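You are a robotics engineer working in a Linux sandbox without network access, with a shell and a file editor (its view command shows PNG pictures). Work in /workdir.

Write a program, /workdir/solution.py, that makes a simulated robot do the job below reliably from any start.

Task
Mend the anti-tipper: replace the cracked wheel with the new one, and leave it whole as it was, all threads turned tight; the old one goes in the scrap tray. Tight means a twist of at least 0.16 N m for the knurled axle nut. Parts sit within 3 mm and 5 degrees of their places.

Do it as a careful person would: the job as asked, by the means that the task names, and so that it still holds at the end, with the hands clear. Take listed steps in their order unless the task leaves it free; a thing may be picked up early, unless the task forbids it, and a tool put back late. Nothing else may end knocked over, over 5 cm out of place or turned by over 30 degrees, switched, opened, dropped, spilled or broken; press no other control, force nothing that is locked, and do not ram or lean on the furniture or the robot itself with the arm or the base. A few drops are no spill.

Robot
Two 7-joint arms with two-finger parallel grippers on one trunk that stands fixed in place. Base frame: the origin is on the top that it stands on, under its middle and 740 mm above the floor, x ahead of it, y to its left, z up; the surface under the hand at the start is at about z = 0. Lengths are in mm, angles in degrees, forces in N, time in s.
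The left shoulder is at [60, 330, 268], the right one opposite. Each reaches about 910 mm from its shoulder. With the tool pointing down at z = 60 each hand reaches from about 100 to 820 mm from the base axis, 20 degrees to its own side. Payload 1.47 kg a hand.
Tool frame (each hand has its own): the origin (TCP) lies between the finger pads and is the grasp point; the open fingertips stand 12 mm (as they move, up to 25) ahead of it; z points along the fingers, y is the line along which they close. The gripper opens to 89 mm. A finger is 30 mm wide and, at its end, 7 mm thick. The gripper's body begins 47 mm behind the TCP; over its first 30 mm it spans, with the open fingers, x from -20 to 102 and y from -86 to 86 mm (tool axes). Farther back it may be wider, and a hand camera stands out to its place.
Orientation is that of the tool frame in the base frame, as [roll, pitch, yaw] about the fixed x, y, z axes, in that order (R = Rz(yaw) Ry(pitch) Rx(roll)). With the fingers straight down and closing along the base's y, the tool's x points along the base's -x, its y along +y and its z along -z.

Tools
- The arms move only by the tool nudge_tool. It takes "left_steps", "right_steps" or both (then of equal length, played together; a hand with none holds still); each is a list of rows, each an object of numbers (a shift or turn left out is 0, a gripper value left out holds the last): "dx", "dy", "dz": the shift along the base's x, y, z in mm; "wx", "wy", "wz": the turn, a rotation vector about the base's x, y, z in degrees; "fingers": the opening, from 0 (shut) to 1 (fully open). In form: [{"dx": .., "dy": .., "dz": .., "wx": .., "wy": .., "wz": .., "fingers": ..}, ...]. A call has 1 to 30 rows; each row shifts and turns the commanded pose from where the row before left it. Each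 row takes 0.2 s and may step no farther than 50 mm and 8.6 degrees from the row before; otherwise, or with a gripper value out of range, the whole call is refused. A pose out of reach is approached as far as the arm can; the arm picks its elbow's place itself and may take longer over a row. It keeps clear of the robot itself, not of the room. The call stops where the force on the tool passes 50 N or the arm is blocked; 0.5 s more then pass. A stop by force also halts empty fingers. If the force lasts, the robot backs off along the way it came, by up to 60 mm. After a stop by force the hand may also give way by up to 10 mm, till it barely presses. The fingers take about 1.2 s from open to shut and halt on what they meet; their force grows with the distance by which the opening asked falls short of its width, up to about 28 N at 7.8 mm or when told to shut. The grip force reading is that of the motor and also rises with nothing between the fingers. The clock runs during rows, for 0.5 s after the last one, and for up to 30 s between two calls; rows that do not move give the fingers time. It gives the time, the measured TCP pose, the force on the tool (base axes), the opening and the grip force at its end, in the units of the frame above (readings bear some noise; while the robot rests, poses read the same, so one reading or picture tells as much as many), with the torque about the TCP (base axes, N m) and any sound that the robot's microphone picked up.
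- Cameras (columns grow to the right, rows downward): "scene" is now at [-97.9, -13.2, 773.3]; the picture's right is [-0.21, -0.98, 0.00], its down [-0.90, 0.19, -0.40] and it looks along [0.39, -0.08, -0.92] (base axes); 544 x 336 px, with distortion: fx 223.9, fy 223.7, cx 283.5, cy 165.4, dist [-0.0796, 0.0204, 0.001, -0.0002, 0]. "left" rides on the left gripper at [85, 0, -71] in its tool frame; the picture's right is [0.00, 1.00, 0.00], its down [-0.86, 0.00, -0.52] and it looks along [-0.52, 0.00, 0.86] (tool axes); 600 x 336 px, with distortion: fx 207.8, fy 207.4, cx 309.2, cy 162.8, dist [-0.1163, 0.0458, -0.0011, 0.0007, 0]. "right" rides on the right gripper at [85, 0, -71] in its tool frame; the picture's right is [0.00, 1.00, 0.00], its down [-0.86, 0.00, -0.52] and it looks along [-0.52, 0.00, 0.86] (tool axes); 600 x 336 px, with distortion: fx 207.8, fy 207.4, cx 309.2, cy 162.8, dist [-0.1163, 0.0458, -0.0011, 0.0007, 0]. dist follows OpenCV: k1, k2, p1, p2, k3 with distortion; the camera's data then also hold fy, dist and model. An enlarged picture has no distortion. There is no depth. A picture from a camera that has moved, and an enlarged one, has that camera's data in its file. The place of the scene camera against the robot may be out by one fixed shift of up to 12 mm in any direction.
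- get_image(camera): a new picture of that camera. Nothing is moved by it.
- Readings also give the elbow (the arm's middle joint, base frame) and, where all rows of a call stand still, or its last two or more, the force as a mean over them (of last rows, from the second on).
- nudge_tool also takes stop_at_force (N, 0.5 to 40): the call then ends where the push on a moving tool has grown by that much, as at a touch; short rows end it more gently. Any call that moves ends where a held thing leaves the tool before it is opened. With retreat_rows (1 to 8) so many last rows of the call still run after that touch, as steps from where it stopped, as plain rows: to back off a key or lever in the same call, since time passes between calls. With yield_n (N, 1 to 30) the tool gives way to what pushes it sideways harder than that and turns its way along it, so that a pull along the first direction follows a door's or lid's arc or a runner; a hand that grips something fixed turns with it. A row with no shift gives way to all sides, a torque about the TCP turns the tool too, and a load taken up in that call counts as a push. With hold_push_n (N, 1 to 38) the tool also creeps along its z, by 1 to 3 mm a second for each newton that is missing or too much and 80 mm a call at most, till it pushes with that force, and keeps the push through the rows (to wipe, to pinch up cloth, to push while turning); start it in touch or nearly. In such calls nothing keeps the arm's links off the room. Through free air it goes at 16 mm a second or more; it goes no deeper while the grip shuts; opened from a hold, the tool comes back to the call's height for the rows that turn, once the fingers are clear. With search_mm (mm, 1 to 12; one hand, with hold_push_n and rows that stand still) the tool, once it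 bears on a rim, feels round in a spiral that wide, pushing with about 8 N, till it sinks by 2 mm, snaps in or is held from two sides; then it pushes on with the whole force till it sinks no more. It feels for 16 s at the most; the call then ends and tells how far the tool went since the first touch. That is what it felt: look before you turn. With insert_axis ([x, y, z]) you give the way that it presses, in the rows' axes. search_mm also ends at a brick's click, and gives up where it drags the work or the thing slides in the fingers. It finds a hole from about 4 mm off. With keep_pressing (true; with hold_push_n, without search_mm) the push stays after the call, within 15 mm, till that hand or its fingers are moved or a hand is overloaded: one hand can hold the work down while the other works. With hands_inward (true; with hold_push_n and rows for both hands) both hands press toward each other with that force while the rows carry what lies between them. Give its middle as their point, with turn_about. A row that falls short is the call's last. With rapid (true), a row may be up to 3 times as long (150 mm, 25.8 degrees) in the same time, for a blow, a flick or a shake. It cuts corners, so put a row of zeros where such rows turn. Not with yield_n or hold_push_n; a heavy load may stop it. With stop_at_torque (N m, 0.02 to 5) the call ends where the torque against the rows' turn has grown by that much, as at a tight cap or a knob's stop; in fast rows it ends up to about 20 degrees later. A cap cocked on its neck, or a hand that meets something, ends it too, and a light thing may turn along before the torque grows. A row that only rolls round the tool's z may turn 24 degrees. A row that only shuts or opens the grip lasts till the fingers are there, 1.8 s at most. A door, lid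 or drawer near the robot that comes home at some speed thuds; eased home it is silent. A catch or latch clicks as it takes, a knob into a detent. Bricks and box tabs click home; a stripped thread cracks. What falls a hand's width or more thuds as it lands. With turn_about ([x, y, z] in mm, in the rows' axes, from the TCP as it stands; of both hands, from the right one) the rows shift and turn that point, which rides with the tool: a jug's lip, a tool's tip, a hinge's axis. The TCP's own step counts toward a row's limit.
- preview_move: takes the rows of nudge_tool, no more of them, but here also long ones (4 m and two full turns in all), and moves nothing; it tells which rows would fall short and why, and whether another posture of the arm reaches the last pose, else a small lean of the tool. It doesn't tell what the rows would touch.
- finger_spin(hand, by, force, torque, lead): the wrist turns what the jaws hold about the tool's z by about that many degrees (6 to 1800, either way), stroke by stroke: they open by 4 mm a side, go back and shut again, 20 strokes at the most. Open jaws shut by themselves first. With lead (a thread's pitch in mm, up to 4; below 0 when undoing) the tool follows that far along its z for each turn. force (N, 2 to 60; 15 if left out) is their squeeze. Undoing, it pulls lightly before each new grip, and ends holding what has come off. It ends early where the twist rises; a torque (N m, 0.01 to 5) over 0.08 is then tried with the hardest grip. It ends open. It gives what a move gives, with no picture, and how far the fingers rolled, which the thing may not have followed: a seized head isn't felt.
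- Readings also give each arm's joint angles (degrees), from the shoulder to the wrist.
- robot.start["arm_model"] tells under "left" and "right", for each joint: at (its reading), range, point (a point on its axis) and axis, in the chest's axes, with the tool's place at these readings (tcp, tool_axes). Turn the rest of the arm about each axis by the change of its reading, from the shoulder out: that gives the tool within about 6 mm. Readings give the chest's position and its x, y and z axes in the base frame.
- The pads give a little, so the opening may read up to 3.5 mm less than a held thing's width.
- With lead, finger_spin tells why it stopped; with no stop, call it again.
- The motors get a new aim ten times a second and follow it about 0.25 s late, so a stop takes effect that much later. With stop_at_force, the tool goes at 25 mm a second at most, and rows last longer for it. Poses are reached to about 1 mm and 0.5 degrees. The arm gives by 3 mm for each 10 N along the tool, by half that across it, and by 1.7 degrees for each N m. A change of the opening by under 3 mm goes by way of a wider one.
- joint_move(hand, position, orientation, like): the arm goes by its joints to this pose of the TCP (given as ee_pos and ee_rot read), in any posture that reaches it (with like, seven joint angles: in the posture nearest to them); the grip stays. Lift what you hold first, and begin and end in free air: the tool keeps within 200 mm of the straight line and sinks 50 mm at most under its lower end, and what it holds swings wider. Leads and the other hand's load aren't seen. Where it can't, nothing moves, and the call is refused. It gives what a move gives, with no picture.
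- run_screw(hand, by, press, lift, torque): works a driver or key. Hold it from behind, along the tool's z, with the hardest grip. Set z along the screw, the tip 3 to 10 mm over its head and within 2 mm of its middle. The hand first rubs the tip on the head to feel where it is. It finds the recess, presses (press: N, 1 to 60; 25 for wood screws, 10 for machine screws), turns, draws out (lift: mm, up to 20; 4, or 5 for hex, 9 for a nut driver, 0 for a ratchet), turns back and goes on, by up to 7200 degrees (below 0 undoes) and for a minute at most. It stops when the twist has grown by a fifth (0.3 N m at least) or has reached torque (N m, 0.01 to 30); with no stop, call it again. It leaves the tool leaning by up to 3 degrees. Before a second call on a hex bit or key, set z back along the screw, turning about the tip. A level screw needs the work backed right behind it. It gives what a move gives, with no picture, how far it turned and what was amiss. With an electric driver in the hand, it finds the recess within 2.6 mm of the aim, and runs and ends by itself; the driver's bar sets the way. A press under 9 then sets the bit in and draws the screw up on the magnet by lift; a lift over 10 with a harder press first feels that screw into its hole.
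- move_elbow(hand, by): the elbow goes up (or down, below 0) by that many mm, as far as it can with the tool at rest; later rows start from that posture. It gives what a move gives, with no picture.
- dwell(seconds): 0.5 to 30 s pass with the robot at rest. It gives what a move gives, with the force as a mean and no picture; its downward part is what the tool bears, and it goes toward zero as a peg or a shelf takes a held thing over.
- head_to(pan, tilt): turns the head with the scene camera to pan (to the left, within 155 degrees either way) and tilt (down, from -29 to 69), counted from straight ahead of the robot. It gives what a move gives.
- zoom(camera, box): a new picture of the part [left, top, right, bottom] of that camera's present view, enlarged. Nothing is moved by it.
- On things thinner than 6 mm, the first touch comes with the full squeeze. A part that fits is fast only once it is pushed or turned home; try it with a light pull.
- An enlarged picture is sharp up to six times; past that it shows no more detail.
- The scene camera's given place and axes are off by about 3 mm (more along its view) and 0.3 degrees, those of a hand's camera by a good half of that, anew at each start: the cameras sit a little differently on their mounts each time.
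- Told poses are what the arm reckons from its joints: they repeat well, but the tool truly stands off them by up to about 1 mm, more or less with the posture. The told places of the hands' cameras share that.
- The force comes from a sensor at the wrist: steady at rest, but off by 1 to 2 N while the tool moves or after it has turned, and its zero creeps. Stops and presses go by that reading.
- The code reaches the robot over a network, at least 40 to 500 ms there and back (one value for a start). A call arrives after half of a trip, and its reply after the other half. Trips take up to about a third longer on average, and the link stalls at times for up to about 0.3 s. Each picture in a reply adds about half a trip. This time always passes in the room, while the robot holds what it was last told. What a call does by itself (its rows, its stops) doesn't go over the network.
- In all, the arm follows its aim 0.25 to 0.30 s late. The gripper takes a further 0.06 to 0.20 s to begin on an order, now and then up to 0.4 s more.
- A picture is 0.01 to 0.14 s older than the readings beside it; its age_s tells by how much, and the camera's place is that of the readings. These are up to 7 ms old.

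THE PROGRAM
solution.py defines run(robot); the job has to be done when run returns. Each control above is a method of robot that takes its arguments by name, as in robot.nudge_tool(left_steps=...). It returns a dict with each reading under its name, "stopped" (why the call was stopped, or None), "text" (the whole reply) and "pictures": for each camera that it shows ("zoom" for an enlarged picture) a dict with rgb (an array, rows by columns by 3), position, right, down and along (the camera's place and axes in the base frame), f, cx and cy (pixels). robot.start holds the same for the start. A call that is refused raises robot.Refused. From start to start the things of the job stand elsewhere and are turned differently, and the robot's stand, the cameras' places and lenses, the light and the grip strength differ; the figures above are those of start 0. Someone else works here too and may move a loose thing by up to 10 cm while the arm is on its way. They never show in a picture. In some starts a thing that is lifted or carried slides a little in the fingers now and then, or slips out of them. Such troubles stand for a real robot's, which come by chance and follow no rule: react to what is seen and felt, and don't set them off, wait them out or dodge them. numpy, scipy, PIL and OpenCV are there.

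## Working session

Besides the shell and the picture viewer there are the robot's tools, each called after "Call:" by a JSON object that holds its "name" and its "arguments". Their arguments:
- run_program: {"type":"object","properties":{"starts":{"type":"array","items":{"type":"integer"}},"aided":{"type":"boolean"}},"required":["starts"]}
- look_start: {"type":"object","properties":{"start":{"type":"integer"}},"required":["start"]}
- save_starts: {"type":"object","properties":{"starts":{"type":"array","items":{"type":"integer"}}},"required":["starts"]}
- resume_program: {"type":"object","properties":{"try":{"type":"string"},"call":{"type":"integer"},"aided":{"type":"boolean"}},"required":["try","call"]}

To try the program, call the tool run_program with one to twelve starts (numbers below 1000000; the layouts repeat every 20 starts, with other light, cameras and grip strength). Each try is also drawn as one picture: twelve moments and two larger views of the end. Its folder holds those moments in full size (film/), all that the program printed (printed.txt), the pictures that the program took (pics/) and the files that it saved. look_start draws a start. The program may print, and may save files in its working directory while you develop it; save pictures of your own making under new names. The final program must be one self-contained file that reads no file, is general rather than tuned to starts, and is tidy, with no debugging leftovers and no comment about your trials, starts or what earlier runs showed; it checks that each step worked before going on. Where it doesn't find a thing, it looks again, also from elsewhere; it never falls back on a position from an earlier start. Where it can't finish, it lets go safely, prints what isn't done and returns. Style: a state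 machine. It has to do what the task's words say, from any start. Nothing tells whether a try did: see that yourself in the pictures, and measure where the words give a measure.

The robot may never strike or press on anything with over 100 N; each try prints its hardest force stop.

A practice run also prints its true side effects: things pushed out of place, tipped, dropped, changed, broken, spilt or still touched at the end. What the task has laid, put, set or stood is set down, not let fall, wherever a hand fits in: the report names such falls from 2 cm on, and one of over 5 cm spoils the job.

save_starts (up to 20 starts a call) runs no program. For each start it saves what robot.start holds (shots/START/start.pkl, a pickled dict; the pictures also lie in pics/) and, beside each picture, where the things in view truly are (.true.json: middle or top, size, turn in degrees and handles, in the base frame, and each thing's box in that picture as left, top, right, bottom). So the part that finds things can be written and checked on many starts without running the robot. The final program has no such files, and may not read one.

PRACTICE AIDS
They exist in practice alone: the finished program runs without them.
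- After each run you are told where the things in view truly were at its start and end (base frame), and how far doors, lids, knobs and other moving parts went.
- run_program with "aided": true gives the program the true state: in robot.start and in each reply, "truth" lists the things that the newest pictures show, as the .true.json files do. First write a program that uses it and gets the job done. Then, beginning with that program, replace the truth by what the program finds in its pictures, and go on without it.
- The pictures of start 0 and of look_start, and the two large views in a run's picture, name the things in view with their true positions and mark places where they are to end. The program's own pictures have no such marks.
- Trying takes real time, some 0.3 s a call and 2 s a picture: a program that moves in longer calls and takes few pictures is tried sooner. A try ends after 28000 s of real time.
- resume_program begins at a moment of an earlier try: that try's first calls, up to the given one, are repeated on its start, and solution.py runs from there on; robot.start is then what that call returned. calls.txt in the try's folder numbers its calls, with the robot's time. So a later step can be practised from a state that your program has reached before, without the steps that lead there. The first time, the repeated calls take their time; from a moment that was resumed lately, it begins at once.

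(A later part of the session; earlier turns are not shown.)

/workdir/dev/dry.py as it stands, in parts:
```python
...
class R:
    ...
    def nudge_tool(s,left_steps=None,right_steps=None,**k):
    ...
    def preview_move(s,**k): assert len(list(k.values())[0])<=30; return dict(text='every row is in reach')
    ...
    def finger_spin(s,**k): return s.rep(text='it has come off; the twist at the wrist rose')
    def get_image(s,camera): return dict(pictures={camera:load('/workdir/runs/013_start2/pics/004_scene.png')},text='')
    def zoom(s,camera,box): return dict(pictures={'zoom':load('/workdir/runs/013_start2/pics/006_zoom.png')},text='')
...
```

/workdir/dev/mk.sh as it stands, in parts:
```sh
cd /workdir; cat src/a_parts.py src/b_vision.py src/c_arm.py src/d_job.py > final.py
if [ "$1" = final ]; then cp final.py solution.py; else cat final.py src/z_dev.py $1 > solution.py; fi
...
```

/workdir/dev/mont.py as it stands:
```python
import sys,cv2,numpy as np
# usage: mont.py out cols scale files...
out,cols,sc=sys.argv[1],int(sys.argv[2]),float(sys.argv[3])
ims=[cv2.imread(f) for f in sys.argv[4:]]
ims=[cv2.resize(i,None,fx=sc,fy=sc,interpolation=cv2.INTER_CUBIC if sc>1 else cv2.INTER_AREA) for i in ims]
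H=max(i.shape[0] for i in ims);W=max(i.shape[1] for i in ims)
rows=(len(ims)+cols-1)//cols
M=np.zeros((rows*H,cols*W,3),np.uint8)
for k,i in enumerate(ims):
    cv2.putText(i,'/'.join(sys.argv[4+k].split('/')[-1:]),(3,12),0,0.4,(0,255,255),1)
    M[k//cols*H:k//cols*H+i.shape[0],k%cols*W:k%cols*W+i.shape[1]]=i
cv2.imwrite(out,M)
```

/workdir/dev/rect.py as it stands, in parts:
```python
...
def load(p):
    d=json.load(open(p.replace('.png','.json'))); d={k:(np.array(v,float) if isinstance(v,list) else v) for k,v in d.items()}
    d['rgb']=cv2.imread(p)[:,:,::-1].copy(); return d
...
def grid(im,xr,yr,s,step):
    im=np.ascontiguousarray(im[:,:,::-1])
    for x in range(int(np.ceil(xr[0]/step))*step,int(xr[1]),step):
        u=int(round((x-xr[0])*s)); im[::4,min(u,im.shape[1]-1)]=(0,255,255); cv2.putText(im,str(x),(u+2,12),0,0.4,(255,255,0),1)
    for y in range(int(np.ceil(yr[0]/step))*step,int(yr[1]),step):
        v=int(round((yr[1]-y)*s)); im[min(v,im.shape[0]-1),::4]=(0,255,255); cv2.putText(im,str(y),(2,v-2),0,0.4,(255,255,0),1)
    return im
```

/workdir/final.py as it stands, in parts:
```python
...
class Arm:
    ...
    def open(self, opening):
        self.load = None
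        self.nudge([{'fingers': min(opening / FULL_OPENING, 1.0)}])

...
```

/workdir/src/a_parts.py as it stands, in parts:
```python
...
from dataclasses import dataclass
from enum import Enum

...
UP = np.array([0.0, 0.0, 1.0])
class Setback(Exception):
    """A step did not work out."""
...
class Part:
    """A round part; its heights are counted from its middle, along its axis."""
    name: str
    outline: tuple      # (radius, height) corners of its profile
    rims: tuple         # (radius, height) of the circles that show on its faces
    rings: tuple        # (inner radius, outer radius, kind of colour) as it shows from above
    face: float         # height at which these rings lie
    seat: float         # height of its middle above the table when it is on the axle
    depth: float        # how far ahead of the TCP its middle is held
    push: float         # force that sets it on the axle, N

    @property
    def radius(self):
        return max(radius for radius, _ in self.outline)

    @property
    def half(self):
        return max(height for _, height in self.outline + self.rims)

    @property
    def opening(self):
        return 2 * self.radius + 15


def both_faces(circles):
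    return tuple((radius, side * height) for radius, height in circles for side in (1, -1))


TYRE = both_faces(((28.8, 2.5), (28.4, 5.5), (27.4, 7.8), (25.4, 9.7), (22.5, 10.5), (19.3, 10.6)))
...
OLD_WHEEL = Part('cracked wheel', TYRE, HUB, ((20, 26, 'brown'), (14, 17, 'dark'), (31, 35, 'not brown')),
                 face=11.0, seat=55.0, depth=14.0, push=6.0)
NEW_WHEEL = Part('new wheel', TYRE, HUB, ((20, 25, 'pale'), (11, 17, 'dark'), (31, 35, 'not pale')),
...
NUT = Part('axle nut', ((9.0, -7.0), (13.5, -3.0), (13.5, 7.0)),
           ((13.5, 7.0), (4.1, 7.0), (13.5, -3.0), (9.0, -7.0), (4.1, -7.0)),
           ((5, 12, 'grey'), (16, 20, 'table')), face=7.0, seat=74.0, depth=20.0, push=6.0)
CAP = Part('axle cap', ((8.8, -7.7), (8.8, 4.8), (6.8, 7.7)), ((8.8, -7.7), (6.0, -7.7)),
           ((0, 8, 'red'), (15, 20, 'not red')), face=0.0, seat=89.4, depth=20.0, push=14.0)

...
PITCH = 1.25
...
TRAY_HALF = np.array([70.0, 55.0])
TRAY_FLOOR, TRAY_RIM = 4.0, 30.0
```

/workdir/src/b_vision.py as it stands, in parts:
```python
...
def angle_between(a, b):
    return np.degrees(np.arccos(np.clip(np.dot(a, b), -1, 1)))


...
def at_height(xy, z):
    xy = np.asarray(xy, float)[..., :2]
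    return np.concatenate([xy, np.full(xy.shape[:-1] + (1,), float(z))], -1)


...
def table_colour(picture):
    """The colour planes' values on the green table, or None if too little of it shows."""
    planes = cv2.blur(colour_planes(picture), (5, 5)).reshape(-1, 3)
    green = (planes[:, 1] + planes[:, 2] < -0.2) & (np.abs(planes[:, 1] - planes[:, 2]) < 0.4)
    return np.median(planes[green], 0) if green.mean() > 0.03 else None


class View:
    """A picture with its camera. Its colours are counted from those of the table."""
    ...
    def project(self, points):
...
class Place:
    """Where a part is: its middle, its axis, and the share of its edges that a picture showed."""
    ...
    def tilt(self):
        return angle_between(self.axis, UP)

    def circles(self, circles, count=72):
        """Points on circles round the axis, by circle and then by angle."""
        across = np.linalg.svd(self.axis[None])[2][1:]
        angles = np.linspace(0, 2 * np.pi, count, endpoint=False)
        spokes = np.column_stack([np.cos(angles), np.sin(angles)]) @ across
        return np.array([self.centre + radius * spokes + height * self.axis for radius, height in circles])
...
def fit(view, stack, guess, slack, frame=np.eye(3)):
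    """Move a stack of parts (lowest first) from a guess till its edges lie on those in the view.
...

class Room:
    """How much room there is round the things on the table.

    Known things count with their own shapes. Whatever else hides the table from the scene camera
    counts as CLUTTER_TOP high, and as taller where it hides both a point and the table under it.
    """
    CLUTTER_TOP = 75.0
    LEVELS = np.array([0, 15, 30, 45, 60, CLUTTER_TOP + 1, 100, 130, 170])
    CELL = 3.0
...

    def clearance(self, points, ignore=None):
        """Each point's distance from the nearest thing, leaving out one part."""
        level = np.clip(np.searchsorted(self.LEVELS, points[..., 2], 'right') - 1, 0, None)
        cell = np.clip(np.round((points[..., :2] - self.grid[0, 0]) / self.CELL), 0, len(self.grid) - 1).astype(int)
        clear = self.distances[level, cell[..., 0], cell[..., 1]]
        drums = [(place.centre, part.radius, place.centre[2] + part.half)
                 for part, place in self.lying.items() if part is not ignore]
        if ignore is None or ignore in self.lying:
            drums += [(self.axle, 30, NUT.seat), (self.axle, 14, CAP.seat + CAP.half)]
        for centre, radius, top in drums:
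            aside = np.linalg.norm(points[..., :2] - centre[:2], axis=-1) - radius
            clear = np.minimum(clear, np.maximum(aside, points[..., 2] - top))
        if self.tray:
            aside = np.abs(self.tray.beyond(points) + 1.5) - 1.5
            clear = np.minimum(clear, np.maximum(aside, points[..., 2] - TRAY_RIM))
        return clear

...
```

```bash
cd /workdir && grep -n "put_on_cap" -A6 runs/023_start0/log.txt | head -8 | cut -c1-200; python3 - <<'E'
import json,pickle,glob,numpy as np
f=json.load(open('/workdir/runs/023_start0/fits.json'))
print([(x['pic'],np.round(x['centre']).tolist(),round(x['match'],2)) for x in f if x['stack']==['axle cap']])
for s in (0,1,2,3,4,5):
    st=pickle.load(open(f'/workdir/shots/{s}/start.pkl','rb'))
    print(st['left_joint angles'],st['right_joint angles'])
m=st['arm_model']
for h in m: print(h,{k:np.round(v,2).tolist() for k,v in m[h].items()})
E
ls runs/023_start0/pics | grep png | tail -42 | tr '\n' ' '
```

```text
116: 226  695.1 > put_on_cap
117- 232  700.4   survey tray Tray(centre=array([238., 184.]), yaw=111) ([233.0, 183.0, 15.0], -69.0) ('cracked wheel', array([240., 186.]), ([234.0, 184.0, 15.0], 0)) ('axle cap', array([142., -78.])
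118- 232  700.4 > pick_up axle cap
119- 233  700.4   plan axle cap right [142.  -78.   27.7   0.    0.   45. ]  previews 2 clear 11
120- 238  709.7   fit axle cap 1 [138.  -79.2   7.7] tilt 0.0 m 0.48 ERR [-1.  -2.2 -1.3] true tilt 86
121- 238  709.7 SETBACK the axle cap is not where it was seen
122- 238  709.7 > recover
123: 238  709.7 > put_on_cap
[(46, [250.0, -100.0, 88.0], 0.91), (65, [250.0, -100.0, 82.0], 0.21), (238, [138.0, -79.0, 8.0], 0.48), (249, [204.0, 115.0, 8.0], 0.6), (254, [207.0, 115.0, 8.0], 0.51), (255, [180.0, 181.0, 8.0], 0.42), (266, [214.0, 261.0, 8.0], 0.54), (267, [296.0, 147.0, 8.0], 0.28), (306, [201.0, 155.0, 8.0], 0.4), (307, [178.0, 180.0, 8.0], 0.41)]
[39.2, -9.1, 1.2, 112.8, 0.3, 76.4, -139.4] [72.5, -41.6, -44.1, 131.5, -27.8, 82.1, -139.2]
[48.2, 6.5, 2.5, 97.7, -0.3, 75.8, -129.3] [-51.9, -37.5, 25.6, 130.7, 15.4, 84.2, 147.3]
[41.3, -13.0, -2.9, 110.6, -0.6, 82.4, -141.4] [-54.3, -37.8, 36.2, 131.8, 21.6, 80.8, 152.2]
[29.5, 6.9, 9.7, 94.6, -1.2, 78.5, -140.7] [-60.4, -26.6, 45.4, 124.0, 19.2, 76.2, 157.0]
[62.7, -47.1, -35.5, 128.8, -25.2, 92.2, -144.2] [36.0, -8.8, 4.4, 115.0, 0.6, 73.8, -139.8]
[52.9, -51.6, -28.9, 126.8, -22.6, 100.2, -150.3] [26.4, 7.8, 13.6, 91.9, -1.9, 80.4, -139.8]
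195_zoom.png 197_right.png 198_zoom.png 205_right.png 206_zoom.png 211_right.png 212_zoom.png 217_right.png 218_zoom.png 223_right.png 224_zoom.png 229_right.png 230_zoom.png 235_right.png 236_zoom.png 242_right.png 243_zoom.png 261_scene.png 262_zoom.png 267_right.png 268_zoom.png 272_scene.png 273_zoom.png 278_left.png 279_zoom.png 283_left.png 284_zoom.png 285_zoom.png 289_scene.png 290_zoom.png 295_left.png 296_zoom.png 297_zoom.png 301_scene.png 302_zoom.png 335_left.png 336_zoom.png 337_zoom.png 341_scene.png 342_zoom.png 343_scene.png 344_zoom.png Traceback (most recent call last):
  File "<stdin>", line 8, in <module>
    return _wrapfunc(a, 'round', decimals=decimals, out=out)
    return _wrapit(obj, method, *args, **kwds)
    result = getattr(arr, method)(*args, **kwds)
numpy._core._exceptions._UFuncOutputCastingError: Cannot cast ufunc 'multiply' output from dtype('float64') to dtype('bool') with casting rule 'same_kind'
```

```bash
cd /workdir && python3 dev/mont.py pics/v.png 2 1 runs/023_start0/pics/267_right.png runs/023_start0/pics/268_zoom.png; python3 - <<'E'
import json,pickle,glob,numpy as np
st=pickle.load(open(f'/workdir/shots/0/start.pkl','rb'))
m=st['arm_model']
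for h in m: print(h,m[h])
E
```

```text
left {'at': [39.24, -9.1, 1.21, 112.82, 0.34, 76.38, -139.42], 'range': [[-175.0, 175.0], [-116.0, 118.0], [-175.0, 175.0], [-3.0, 181.0], [-175.0, 175.0], [-95.0, 178.0], [-175.0, 175.0]], 'point': [[60.0, 330.0, 0.0], [60.0, 330.0, 0.0], [24.1, 359.3, 289.3], [63.5, 325.7, 297.6], [330.8, 98.0, 291.7], [330.8, 98.0, 291.7], [388.4, 48.7, 194.6]], 'axis': [[0.0, 0.0, -1.0], [0.6326, 0.7745, 0.0], [0.1225, -0.1001, -0.9874], [0.6486, 0.7612, 0.0033], [-0.74, 0.6295, 0.2371], [0.6475, 0.7621, -0.0024], [0.0029, 0.0007, 1.0]], 'slides': [False, False, False, False, False, False, False], 'tcp': [388.0, 48.6, 44.8], 'tool_axes': [[-1.0, -0.004, 0.0029], [-0.004, 1.0, -0.0007], [-0.0029, -0.0007, -1.0]]}
right {'at': [72.51, -41.59, -44.06, 131.47, -27.76, 82.1, -139.19], 'range': [[-175.0, 175.0], [-116.0, 118.0], [-175.0, 175.0], [-3.0, 181.0], [-175.0, 175.0], [-95.0, 178.0], [-175.0, 175.0]], 'point': [[60.0, -330.0, 0.0], [60.0, -330.0, 0.0], [1.6, -515.5, 219.2], [44.9, -499.6, 244.2], [332.5, -299.2, 264.9], [332.5, -299.2, 264.9], [390.0, -249.6, 167.9]], 'axis': [[0.0, 0.0, 1.0], [-0.9538, 0.3005, 0.0], [-0.1995, -0.6331, 0.7479], [-0.5291, 0.712, 0.4616], [0.7501, 0.6468, -0.1379], [-0.653, 0.7574, 0.0003], [-0.0005, -0.0001, -1.0]], 'slides': [False, False, False, False, False, False, False], 'tcp': [390.0, -249.6, 18.1], 'tool_axes': [[-1.0, 0.0007, 0.0005], [0.0007, 1.0, -0.0001], [-0.0005, -0.0001, -1.0]]}
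```

View /workdir/pics/v.png

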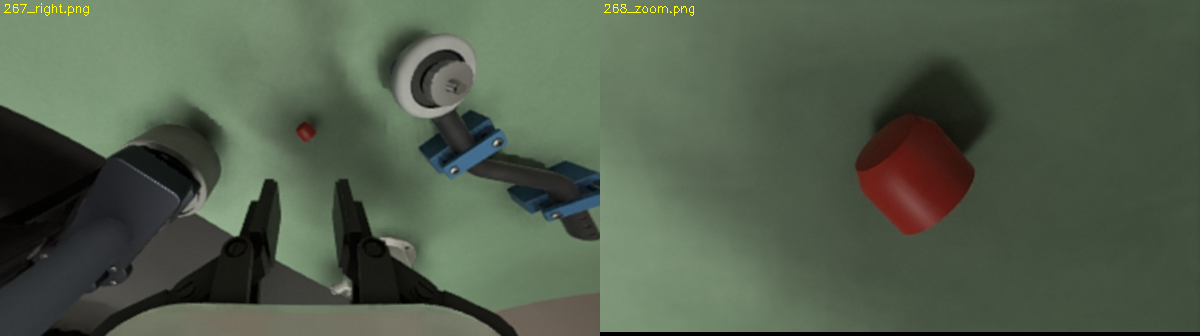

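```bash
cd /workdir && cp -r src src_v1 && python3 - <<'E'
import re
p='src/a_parts.py'; s=open(p).read()
s=s.replace('''    push: float         # force that sets it on the axle, N
''','''    push: float         # force that sets it on the axle, N
    tilts: tuple        # tilts at which it may come to rest
''')
s=s.replace('''        return 2 * self.radius + 15
''','''        return 2 * self.radius + 15

    def stand(self, tilt):
        """How high its middle is over its lowest point at this tilt."""
        cos, sin = np.cos(np.radians(tilt)), abs(np.sin(np.radians(tilt)))
        return max(radius * sin - height * cos for radius, height in self.outline + self.rims)
''')
s=s.replace("depth=14.0, push=6.0)","depth=14.0, push=6.0, tilts=(0, 30, 60, 90))")
s=s.replace("face=7.0, seat=74.0, depth=20.0, push=6.0)","\n           face=7.0, seat=74.0, depth=20.0, push=6.0, tilts=(0, 90, 180))").replace(", \n",",\n")
s=s.replace("face=0.0, seat=89.4, depth=20.0, push=14.0)","\n           face=0.0, seat=89.4, depth=20.0, push=14.0, tilts=(0, 90, 180))").replace(", \n",",\n")
open(p,'w').write(s)

p='src/b_vision.py'; s=open(p).read()
s=s.replace('''        return angle_between(self.axis, UP)
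''','''        return angle_between(self.axis, UP)

    @property
    def bearing(self):
        """The direction toward which it tilts."""
        return np.degrees(np.arctan2(self.axis[1], self.axis[0]))
''')
i=s.index('class Room:')
s=s[:i]+'''def fit_resting(view, part, point, floor, slack):
    """The best fit of a part that rests on a floor, in any of its poses, where the view shows `point`."""
    ray = (point - view.position) / (point - view.position)[2]
    places = []
    for tilt in part.tilts:
        centre = view.position + ray * (floor + part.stand(tilt) - view.position[2])
        for bearing in range(0, 360, 30) if 0 < tilt < 180 else [0]:
            axis = Rotation.from_euler('yz', [tilt, bearing], degrees=True).apply(UP)
            places.append(fit(view, [part], Place(centre, axis), slack))
    best = max(places, key=lambda place: place.match)
    if min(best.tilt, 180 - best.tilt) < 6:
        best.axis = np.sign(best.axis[2]) * UP
    if best.tilt > 90 and 180 not in part.tilts:
        best.axis = -best.axis
    return best


'''+s[i:]
i=s.index('    def clearance(')
s=s[:i]+'''    def clearance(self, points, work):
        """Each point's distance from the nearest thing, leaving out the thing that is at `work`."""
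        level = np.clip(np.searchsorted(self.LEVELS, points[..., 2], 'right') - 1, 0, None)
        cell = np.clip(np.round((points[..., :2] - self.grid[0, 0]) / self.CELL), 0, len(self.grid) - 1).astype(int)
        clear = self.distances[level, cell[..., 0], cell[..., 1]]
        drums = [(self.axle, 30, NUT.seat), (self.axle, 14, CAP.seat + CAP.half)]
        drums += [(place.centre, part.radius, place.centre[2] + part.half) for part, place in self.lying.items()]
        for centre, radius, top in drums:
            if np.linalg.norm(centre[:2] - work[:2]) > 22:
                aside = np.linalg.norm(points[..., :2] - centre[:2], axis=-1) - radius
                clear = np.minimum(clear, np.maximum(aside, points[..., 2] - top))
        if self.tray:
            beyond = self.tray.beyond(points)
            aside = -beyond - TRAY_WALL if self.floor(work) else beyond
            clear = np.minimum(clear, np.maximum(aside, points[..., 2] - TRAY_RIM))
        return clear

    def floor(self, point):
        return TRAY_FLOOR if self.tray and self.tray.beyond(point) < 0 else 0.0

    def free_spots(self):
        """Some bare places on the table, apart from each other, with a cost for being cramped or far off."""
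        points = at_height(self.grid[::3, ::3].reshape(-1, 2), 0)
        points = points[(points[:, 0] > 100) & (np.abs(points[:, 1]) < 260)]
        costs = (np.clip(55 - self.clearance(points, self.eye), 0, None) / 4
                 + np.linalg.norm(points[:, :2] - self.axle, axis=1) / 50)
        spots = []
        for i in np.argsort(costs):
            if all(np.linalg.norm(points[i] - other) > 40 for _, other in spots):
                spots.append((costs[i], points[i]))
            if len(spots) == 8:
                break
        return spots


'''
open(p,'w').write(s)
p='src/a_parts.py'; s=open(p).read()
s=s.replace("TRAY_FLOOR, TRAY_RIM = 4.0, 30.0","TRAY_FLOOR, TRAY_WALL, TRAY_RIM = 4.0, 4.0, 30.0")
open(p,'w').write(s)
E
cat > src/c_arm.py <<'E'
# ---------------------------------------------------------------------------- moving

FULL_OPENING = 89.0
TRAVEL_Z = 140.0        # TCP height at which fingers and load clear the work
HIGH_Z = 230.0          # TCP height from which the hand goes straight home
WRIST_RANGE = 150.0     # the hand's heading stays this near to the arm's own direction
EASY_POSTURE = [0, 0, 0, 90, 0, 90, 0]
HEADINGS = range(-180, 180, 15)
LEANS = (0, 12, -12, 24, -24, 35, -35, -45, -55, -65)


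def orientation(pose):
    return Rotation.from_euler('xyz', pose[..., 3:] + [180, 0, 0], degrees=True)


def to_base(pose, points):
    return pose[:3] + orientation(pose).apply(points)


def with_z(pose, z):
    return np.r_[pose[:2], z, pose[3:]]


def shifted(pose, shift):
    return np.r_[pose[:3] + shift, pose[3:]]


def near_angle(angle, reference):
    return reference + (angle - reference + 180) % 360 - 180


def fingertip(opening):
    """How far the fingertips stand ahead of the TCP."""
    return np.interp(opening, [30, 45, 57, 70, 89], [25.2, 23.8, 21.8, 18.6, 12.5])


@cache
def hand_points(part):
    """Points on the underside of the gripper and wrist as they work on the part, in the tool frame."""
    gap, tip = part.opening / 2, fingertip(2 * part.radius)
    faces = [(-15, 15, part.radius, gap + 7, tip), (-15, 15, gap + 7, gap + 14, tip - 12),
             (-15, 15, gap + 14, gap + 32, tip - 65), (-15, 15, gap + 32, gap + 50, tip - 85),
             (-20, 102, 0, 52, -47), (-50, 110, 0, 52, -90), (-50, 50, 0, 50, -160), (-60, 60, 0, 60, -240)]
    return np.array([(x, side * y, z) for x0, x1, y0, y1, z in faces for side in (1, -1)
                     for x in np.linspace(x0, x1, 2 + int((x1 - x0) / 16))
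                     for y in np.linspace(y0, y1, 2 + int((y1 - y0) / 16))])


def poses_between(start, goal, step, turn):
    count = max(np.linalg.norm(goal[:3] - start[:3]) / step, np.abs(goal[3:] - start[3:]).sum() / turn, 1)
    return np.linspace(start, goal, int(np.ceil(count)) + 1)


def rows_between(start, goal, step, turn=8.2):
    way = poses_between(start, goal, step, turn)
    turned = orientation(way)
    steps = np.hstack([np.diff(way[:, :3], axis=0), (turned[1:] * turned[:-1].inv()).as_rotvec(degrees=True)])
    return [dict(zip(('dx', 'dy', 'dz', 'wx', 'wy', 'wz'), row)) for row in steps.tolist()]


@dataclass
class Hold:
    """How a part sits in the fingers: its middle in the tool frame, and the lean that stands it upright."""
    part: Part
    centre: np.ndarray
    lean: float

    @classmethod
    def square(cls, part):
        return cls(part, np.array([0, 0, part.depth]), 0.0)

    @classmethod
    def of(cls, part, place, pose):
        centre, axis = orientation(pose).inv().apply([place.centre - pose[:3], place.axis])
        return cls(part, centre * [1, 0, 1], round(np.degrees(np.arctan2(-axis[0], -axis[2]))))

    def overhang(self, lean):
        """How far the fingertips come below the part's middle at this lean."""
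        cos, sin = np.cos(np.radians(lean)), np.sin(np.radians(lean))
        return (fingertip(2 * self.part.radius) - self.centre[2]) * cos + 15 * abs(sin) - self.centre[0] * sin

    def pose(self, centre, lean, heading):
        """The pose that brings the part's middle to `centre`, or as near as keeps the fingertips off its floor."""
        pose = np.r_[centre, 0, lean, heading]
        lift = max(self.overhang(lean) + 2 - self.part.stand(lean - self.lean), 0)
        return shifted(pose, lift * UP - orientation(pose).apply(self.centre))

    def awkwardness(self, lean):
        """The cost of setting the part down at this lean: it should end upright, with the hand leaning little."""
        tilt = abs(near_angle(lean - self.lean, 0))
        return (lean / 20) ** 2 + tilt / 6 + max(tilt - 22, 0) / 3

    def settings(self, spots):
        """Poses, with their costs, that set the part down at one of the spots."""
        leans = {*LEANS, np.clip(self.lean, min(LEANS), max(LEANS))}
        return [(cost + self.awkwardness(lean), self.pose(spot + self.part.stand(lean - self.lean) * UP, lean, heading))
                for cost, spot in spots for lean in leans for heading in HEADINGS]


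def grasps(part, place):
    """Poses, with their costs, that take a part across its diameter, so that it can be stood upright."""
    if 0 < place.tilt < 180:
        ways = [(place.bearing, place.tilt), (place.bearing + 180, -place.tilt)]
    else:
        ways = [(heading, place.tilt) for heading in HEADINGS]
    options = []
    for heading, tilt in ways:
        for lean in LEANS:
            hold = Hold(part, np.array([np.clip(lean / 3, -10, 10), 0, part.depth]), lean - tilt)
            cost = 2 * bool(lean) + (lean / 20) ** 2 + min(hold.awkwardness(other) for other in LEANS)
            options.append((cost, hold.pose(place.centre, lean, heading)))
    return options


class Camera:
    """A camera, with the colour that the table has in it and the error of its told place."""

    def __init__(self, robot, name):
        self.robot, self.name = robot, name
        self.table = np.array([4.7, -0.16, -0.2], np.float32)
        self.error = np.zeros(3)        # in the axes of what carries the camera
        self.carrier = np.eye(3)

    def wide(self):
        picture = self.robot.get_image(camera=self.name)['pictures'][self.name]
        table = table_colour(picture)
        self.table = self.table if table is None else table
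        return View(picture, self.table, -self.carrier @ self.error)

    def close_up(self, wide, centre, reach):
        """An enlarged view of all that lies within `reach` (x, y, z) of `centre` in the wide view."""
        corners = centre + (np.indices((2, 2, 2)).reshape(3, -1).T * 2 - 1) * reach
        pixels = np.clip(wide.project(corners), 0, wide.size)
        low, high = pixels.min(0), pixels.max(0)
        half = wide.size / 2 * np.clip(((high - low) / wide.size).max(), 1 / 6, 1)
        middle = np.clip((low + high) / 2, half, wide.size - half)
        reply = self.robot.zoom(camera=self.name, box=[int(edge) for edge in (*(middle - half), *(middle + half))])
        return View(reply['pictures']['zoom'], self.table, -self.carrier @ self.error)


class Arm:
    def __init__(self, robot, name):
        self.robot, self.name = robot, name
        model = robot.start['arm_model'][name]
        self.shoulder = np.array(model['point'][0][:2])
        self.side = np.sign(self.shoulder[1])
        self.wrist_sense = -np.sign(np.dot(model['axis'][6], model['tool_axes'][2]))
        self.home = np.array([300.0, self.side * 360, 350, 0, 0, 0])
        self.camera = Camera(robot, name)
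        self.reply = robot.start
        self.aim = self.pose        # the commanded pose
        self.load = None            # the hold on the part in the fingers
        self.axle = None            # where this arm finds the axle

    def read(self, key):
        return np.asarray(self.reply[f'{self.name}_{key}'], float)

    def bearing(self, point):
        return np.degrees(np.arctan2(point[1] - self.shoulder[1], point[0] - self.shoulder[0]))

    @property
    def pose(self):
        position, (roll, lean, heading) = self.read('ee_pos'), self.read('ee_rot')
        wound = self.bearing(position) + self.wrist_sense * self.read('joint angles')[6]
        return np.r_[position, near_angle(roll, 180) - 180, lean, near_angle(heading, wound)]

    def wound(self, pose):
        """The pose with its heading wound to suit this arm's wrist, or None if the wrist can't take it."""
        bearing = self.bearing(pose)
        heading = near_angle(pose[5], bearing)
        return np.r_[pose[:5], heading] if abs(heading - bearing) <= WRIST_RANGE else None

    def look(self, centre=None, reach=None):
        """The hand camera's wide view, or its close-up of a place."""
        self.camera.carrier = orientation(self.pose).as_matrix()
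        wide = self.camera.wide()
        return wide if centre is None else self.camera.close_up(wide, centre, reach)

    def nudge(self, rows, **options):
        """Play rows; tells whether they ran without a stop."""
        self.reply = self.robot.nudge_tool(**{f'{self.name}_steps': rows}, **options)
        if self.reply['stopped']:
            self.aim = self.pose
        if self.load and self.read('opening') < self.load.part.radius:
            part, self.load = self.load.part, None
            raise Setback(f'the {part.name} has left the fingers')
        return not self.reply['stopped']

    def move(self, goal, step=None, **options):
        """Go straight toward a pose; tells whether that ran without a stop."""
        rows = rows_between(self.aim, goal, step or (20 if self.load else 45))
        free = all(self.nudge(rows[i:i + 30], **options) for i in range(0, len(rows), 30))
        self.aim = goal if free and self.is_at(goal, 5) else self.pose
        return free

    def is_at(self, goal, tolerance):
        miss = self.pose - goal
        return np.abs(miss[:3]).max() < tolerance and np.abs(near_angle(miss[3:], 0)).max() < 0.6 * tolerance

    def go(self, *way, **options):
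        """Go through the poses and arrive at the last."""
        for goal in way:
            if np.abs(goal - self.aim).max() > 0.2:
                if not (self.move(goal, **options) and self.is_at(goal, 5 if goal is way[-1] else 25)):
                    raise Setback(f'the {self.name} hand was held up')

    def ease_to(self, goal):
        self.go(goal, step=5, stop_at_force=6)

    def rise(self):
        self.go(with_z(self.aim, max(self.aim[2], TRAVEL_Z)))

    def open(self, opening):
        self.load = None
        self.nudge([{'fingers': min(opening / FULL_OPENING, 1.0)}])

    def grip(self, hold):
        self.nudge([{'fingers': 0.0}])
        if abs(self.read('opening') + 1 - 2 * hold.part.radius) > 3.5:
            self.open(hold.part.opening)
            raise Setback(f'the fingers missed the {hold.part.name}')
        self.load = hold

    def spin(self, by, **options):
        self.load = None
        self.reply = self.robot.finger_spin(hand=self.name, by=by, lead=float(np.sign(by) * PITCH), **options)
        self.aim = self.pose
        return self.reply['text']

    def twist(self):
        """The torque on the hand about the vertical, N m."""
        return float(self.read('wrist_torque')[2])

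    def reaches(self, way):
        rows = [row for a, b in zip([self.aim, *way], way) for row in rows_between(a, b, 600, 120)]
        return 'every row is in reach' in self.robot.preview_move(**{f'{self.name}_steps': rows})['text']

    def ways_over(self, goal):
        """Ways to travel height over a pose: the direct one, and one that turns the hand in front of the trunk."""
        over = with_z(goal, max(goal[2], TRAVEL_Z))
        start = with_z(self.aim, max(self.aim[2], min(over[2], HIGH_Z)))
        end = with_z(goal, max(over[2], min(start[2], HIGH_Z)))
        front = [210, np.clip(goal[1], -150, 150), min(start[2], end[2]), 0, 0]
        return [start, end, over], [start, np.r_[front, start[5]], np.r_[front, end[5]], end, over]

    def go_home(self):
        """Park the hand out of the way, and undo any twist that the arm has got into."""
        if np.abs(self.aim - self.home).max() > 1:
            self.rise()
            ways = self.ways_over(self.home)
            self.go(*next((way for way in ways if self.reaches(way)), ways[0]))
            if np.abs(self.read('joint angles')[[0, 2, 4]]).max() > 60:
                self.reply = self.robot.joint_move(hand=self.name, position=self.home[:3].tolist(),
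                                                   orientation=[180, 0, 0], like=EASY_POSTURE)


E
sed -i 's/^from enum import Enum/from enum import Enum\nfrom functools import cache/' src/a_parts.py
python3 - <<'E'
import json,glob,numpy as np
for s in range(20):
    T={}
    for f in glob.glob(f'/workdir/shots/{s}/pics/*.true.json'):
        d=json.load(open(f))
        for t in (d if isinstance(d,list) else d.get('things',d.get('truth'))):
            if 'centre' in t: T[t['name']]=t
    L=T['wheel leaflet']; y=np.radians(L['yaw']+90); n=np.array([np.cos(y),np.sin(y)])
    print(s,L['centre'],L['size'],[ (k,round(float((np.array(L['centre'][:2])-T[k]['centre'][:2])@n))) for k in ('new wheel','cracked wheel','scrap tray') if k in T])
E
```

```text
0 [518.0, -142.0, 133.0] [420.0, 193.0, 265.0] [('new wheel', 226), ('cracked wheel', 260), ('scrap tray', 237)]
1 [506.0, -122.0, 133.0] [420.0, 193.0, 265.0] [('new wheel', 420), ('cracked wheel', 295), ('scrap tray', 303)]
2 [529.0, -95.0, 133.0] [420.0, 193.0, 265.0] [('new wheel', 295), ('cracked wheel', 278), ('scrap tray', 394)]
3 [494.0, -125.0, 133.0] [420.0, 193.0, 265.0] [('new wheel', 367), ('cracked wheel', 244), ('scrap tray', 205)]
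4 [445.0, 5.0, 133.0] [420.0, 193.0, 265.0] [('new wheel', 374), ('cracked wheel', 296), ('scrap tray', 229)]
5 [453.0, 41.0, 133.0] [420.0, 193.0, 265.0] [('new wheel', 202), ('cracked wheel', 253)]
6 [482.0, -70.0, 133.0] [420.0, 193.0, 265.0] [('new wheel', 321), ('cracked wheel', 231), ('scrap tray', 195)]
7 [480.0, -140.0, 133.0] [420.0, 193.0, 265.0] [('new wheel', 181), ('cracked wheel', 281), ('scrap tray', 318)]
8 [583.0, -51.0, 133.0] [420.0, 193.0, 265.0] [('new wheel', 403), ('cracked wheel', 336), ('scrap tray', 333)]
9 [540.0, -1.0, 133.0] [420.0, 193.0, 265.0] [('new wheel', 300), ('cracked wheel', 343)]
10 [436.0, -152.0, 133.0] [420.0, 193.0, 265.0] [('new wheel', 309), ('cracked wheel', 283)]
11 [457.0, -27.0, 133.0] [420.0, 193.0, 265.0] [('new wheel', 206), ('cracked wheel', 243), ('scrap tray', 168)]
12 [508.0, 26.0, 133.0] [420.0, 193.0, 265.0] [('new wheel', 375), ('cracked wheel', 309), ('scrap tray', 280)]
13 [534.0, -120.0, 133.0] [420.0, 193.0, 265.0] [('new wheel', 366), ('cracked wheel', 281), ('scrap tray', 200)]
14 [401.0, -72.0, 133.0] [420.0, 193.0, 265.0] [('new wheel', 271), ('cracked wheel', 251)]
15 [393.0, -125.0, 133.0] [420.0, 193.0, 265.0] [('new wheel', 293), ('cracked wheel', 244)]
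16 [454.0, -10.0, 133.0] [420.0, 193.0, 265.0] [('new wheel', 252), ('cracked wheel', 297), ('scrap tray', 277)]
17 [494.0, -90.0, 133.0] [420.0, 193.0, 265.0] [('new wheel', 165), ('cracked wheel', 296), ('scrap tray', 406)]
18 [498.0, -66.0, 133.0] [420.0, 193.0, 265.0] [('new wheel', 353), ('cracked wheel', 243), ('scrap tray', 190)]
19 [521.0, 97.0, 133.0] [420.0, 193.0, 265.0] [('new wheel', 201), ('cracked wheel', 271)]
```

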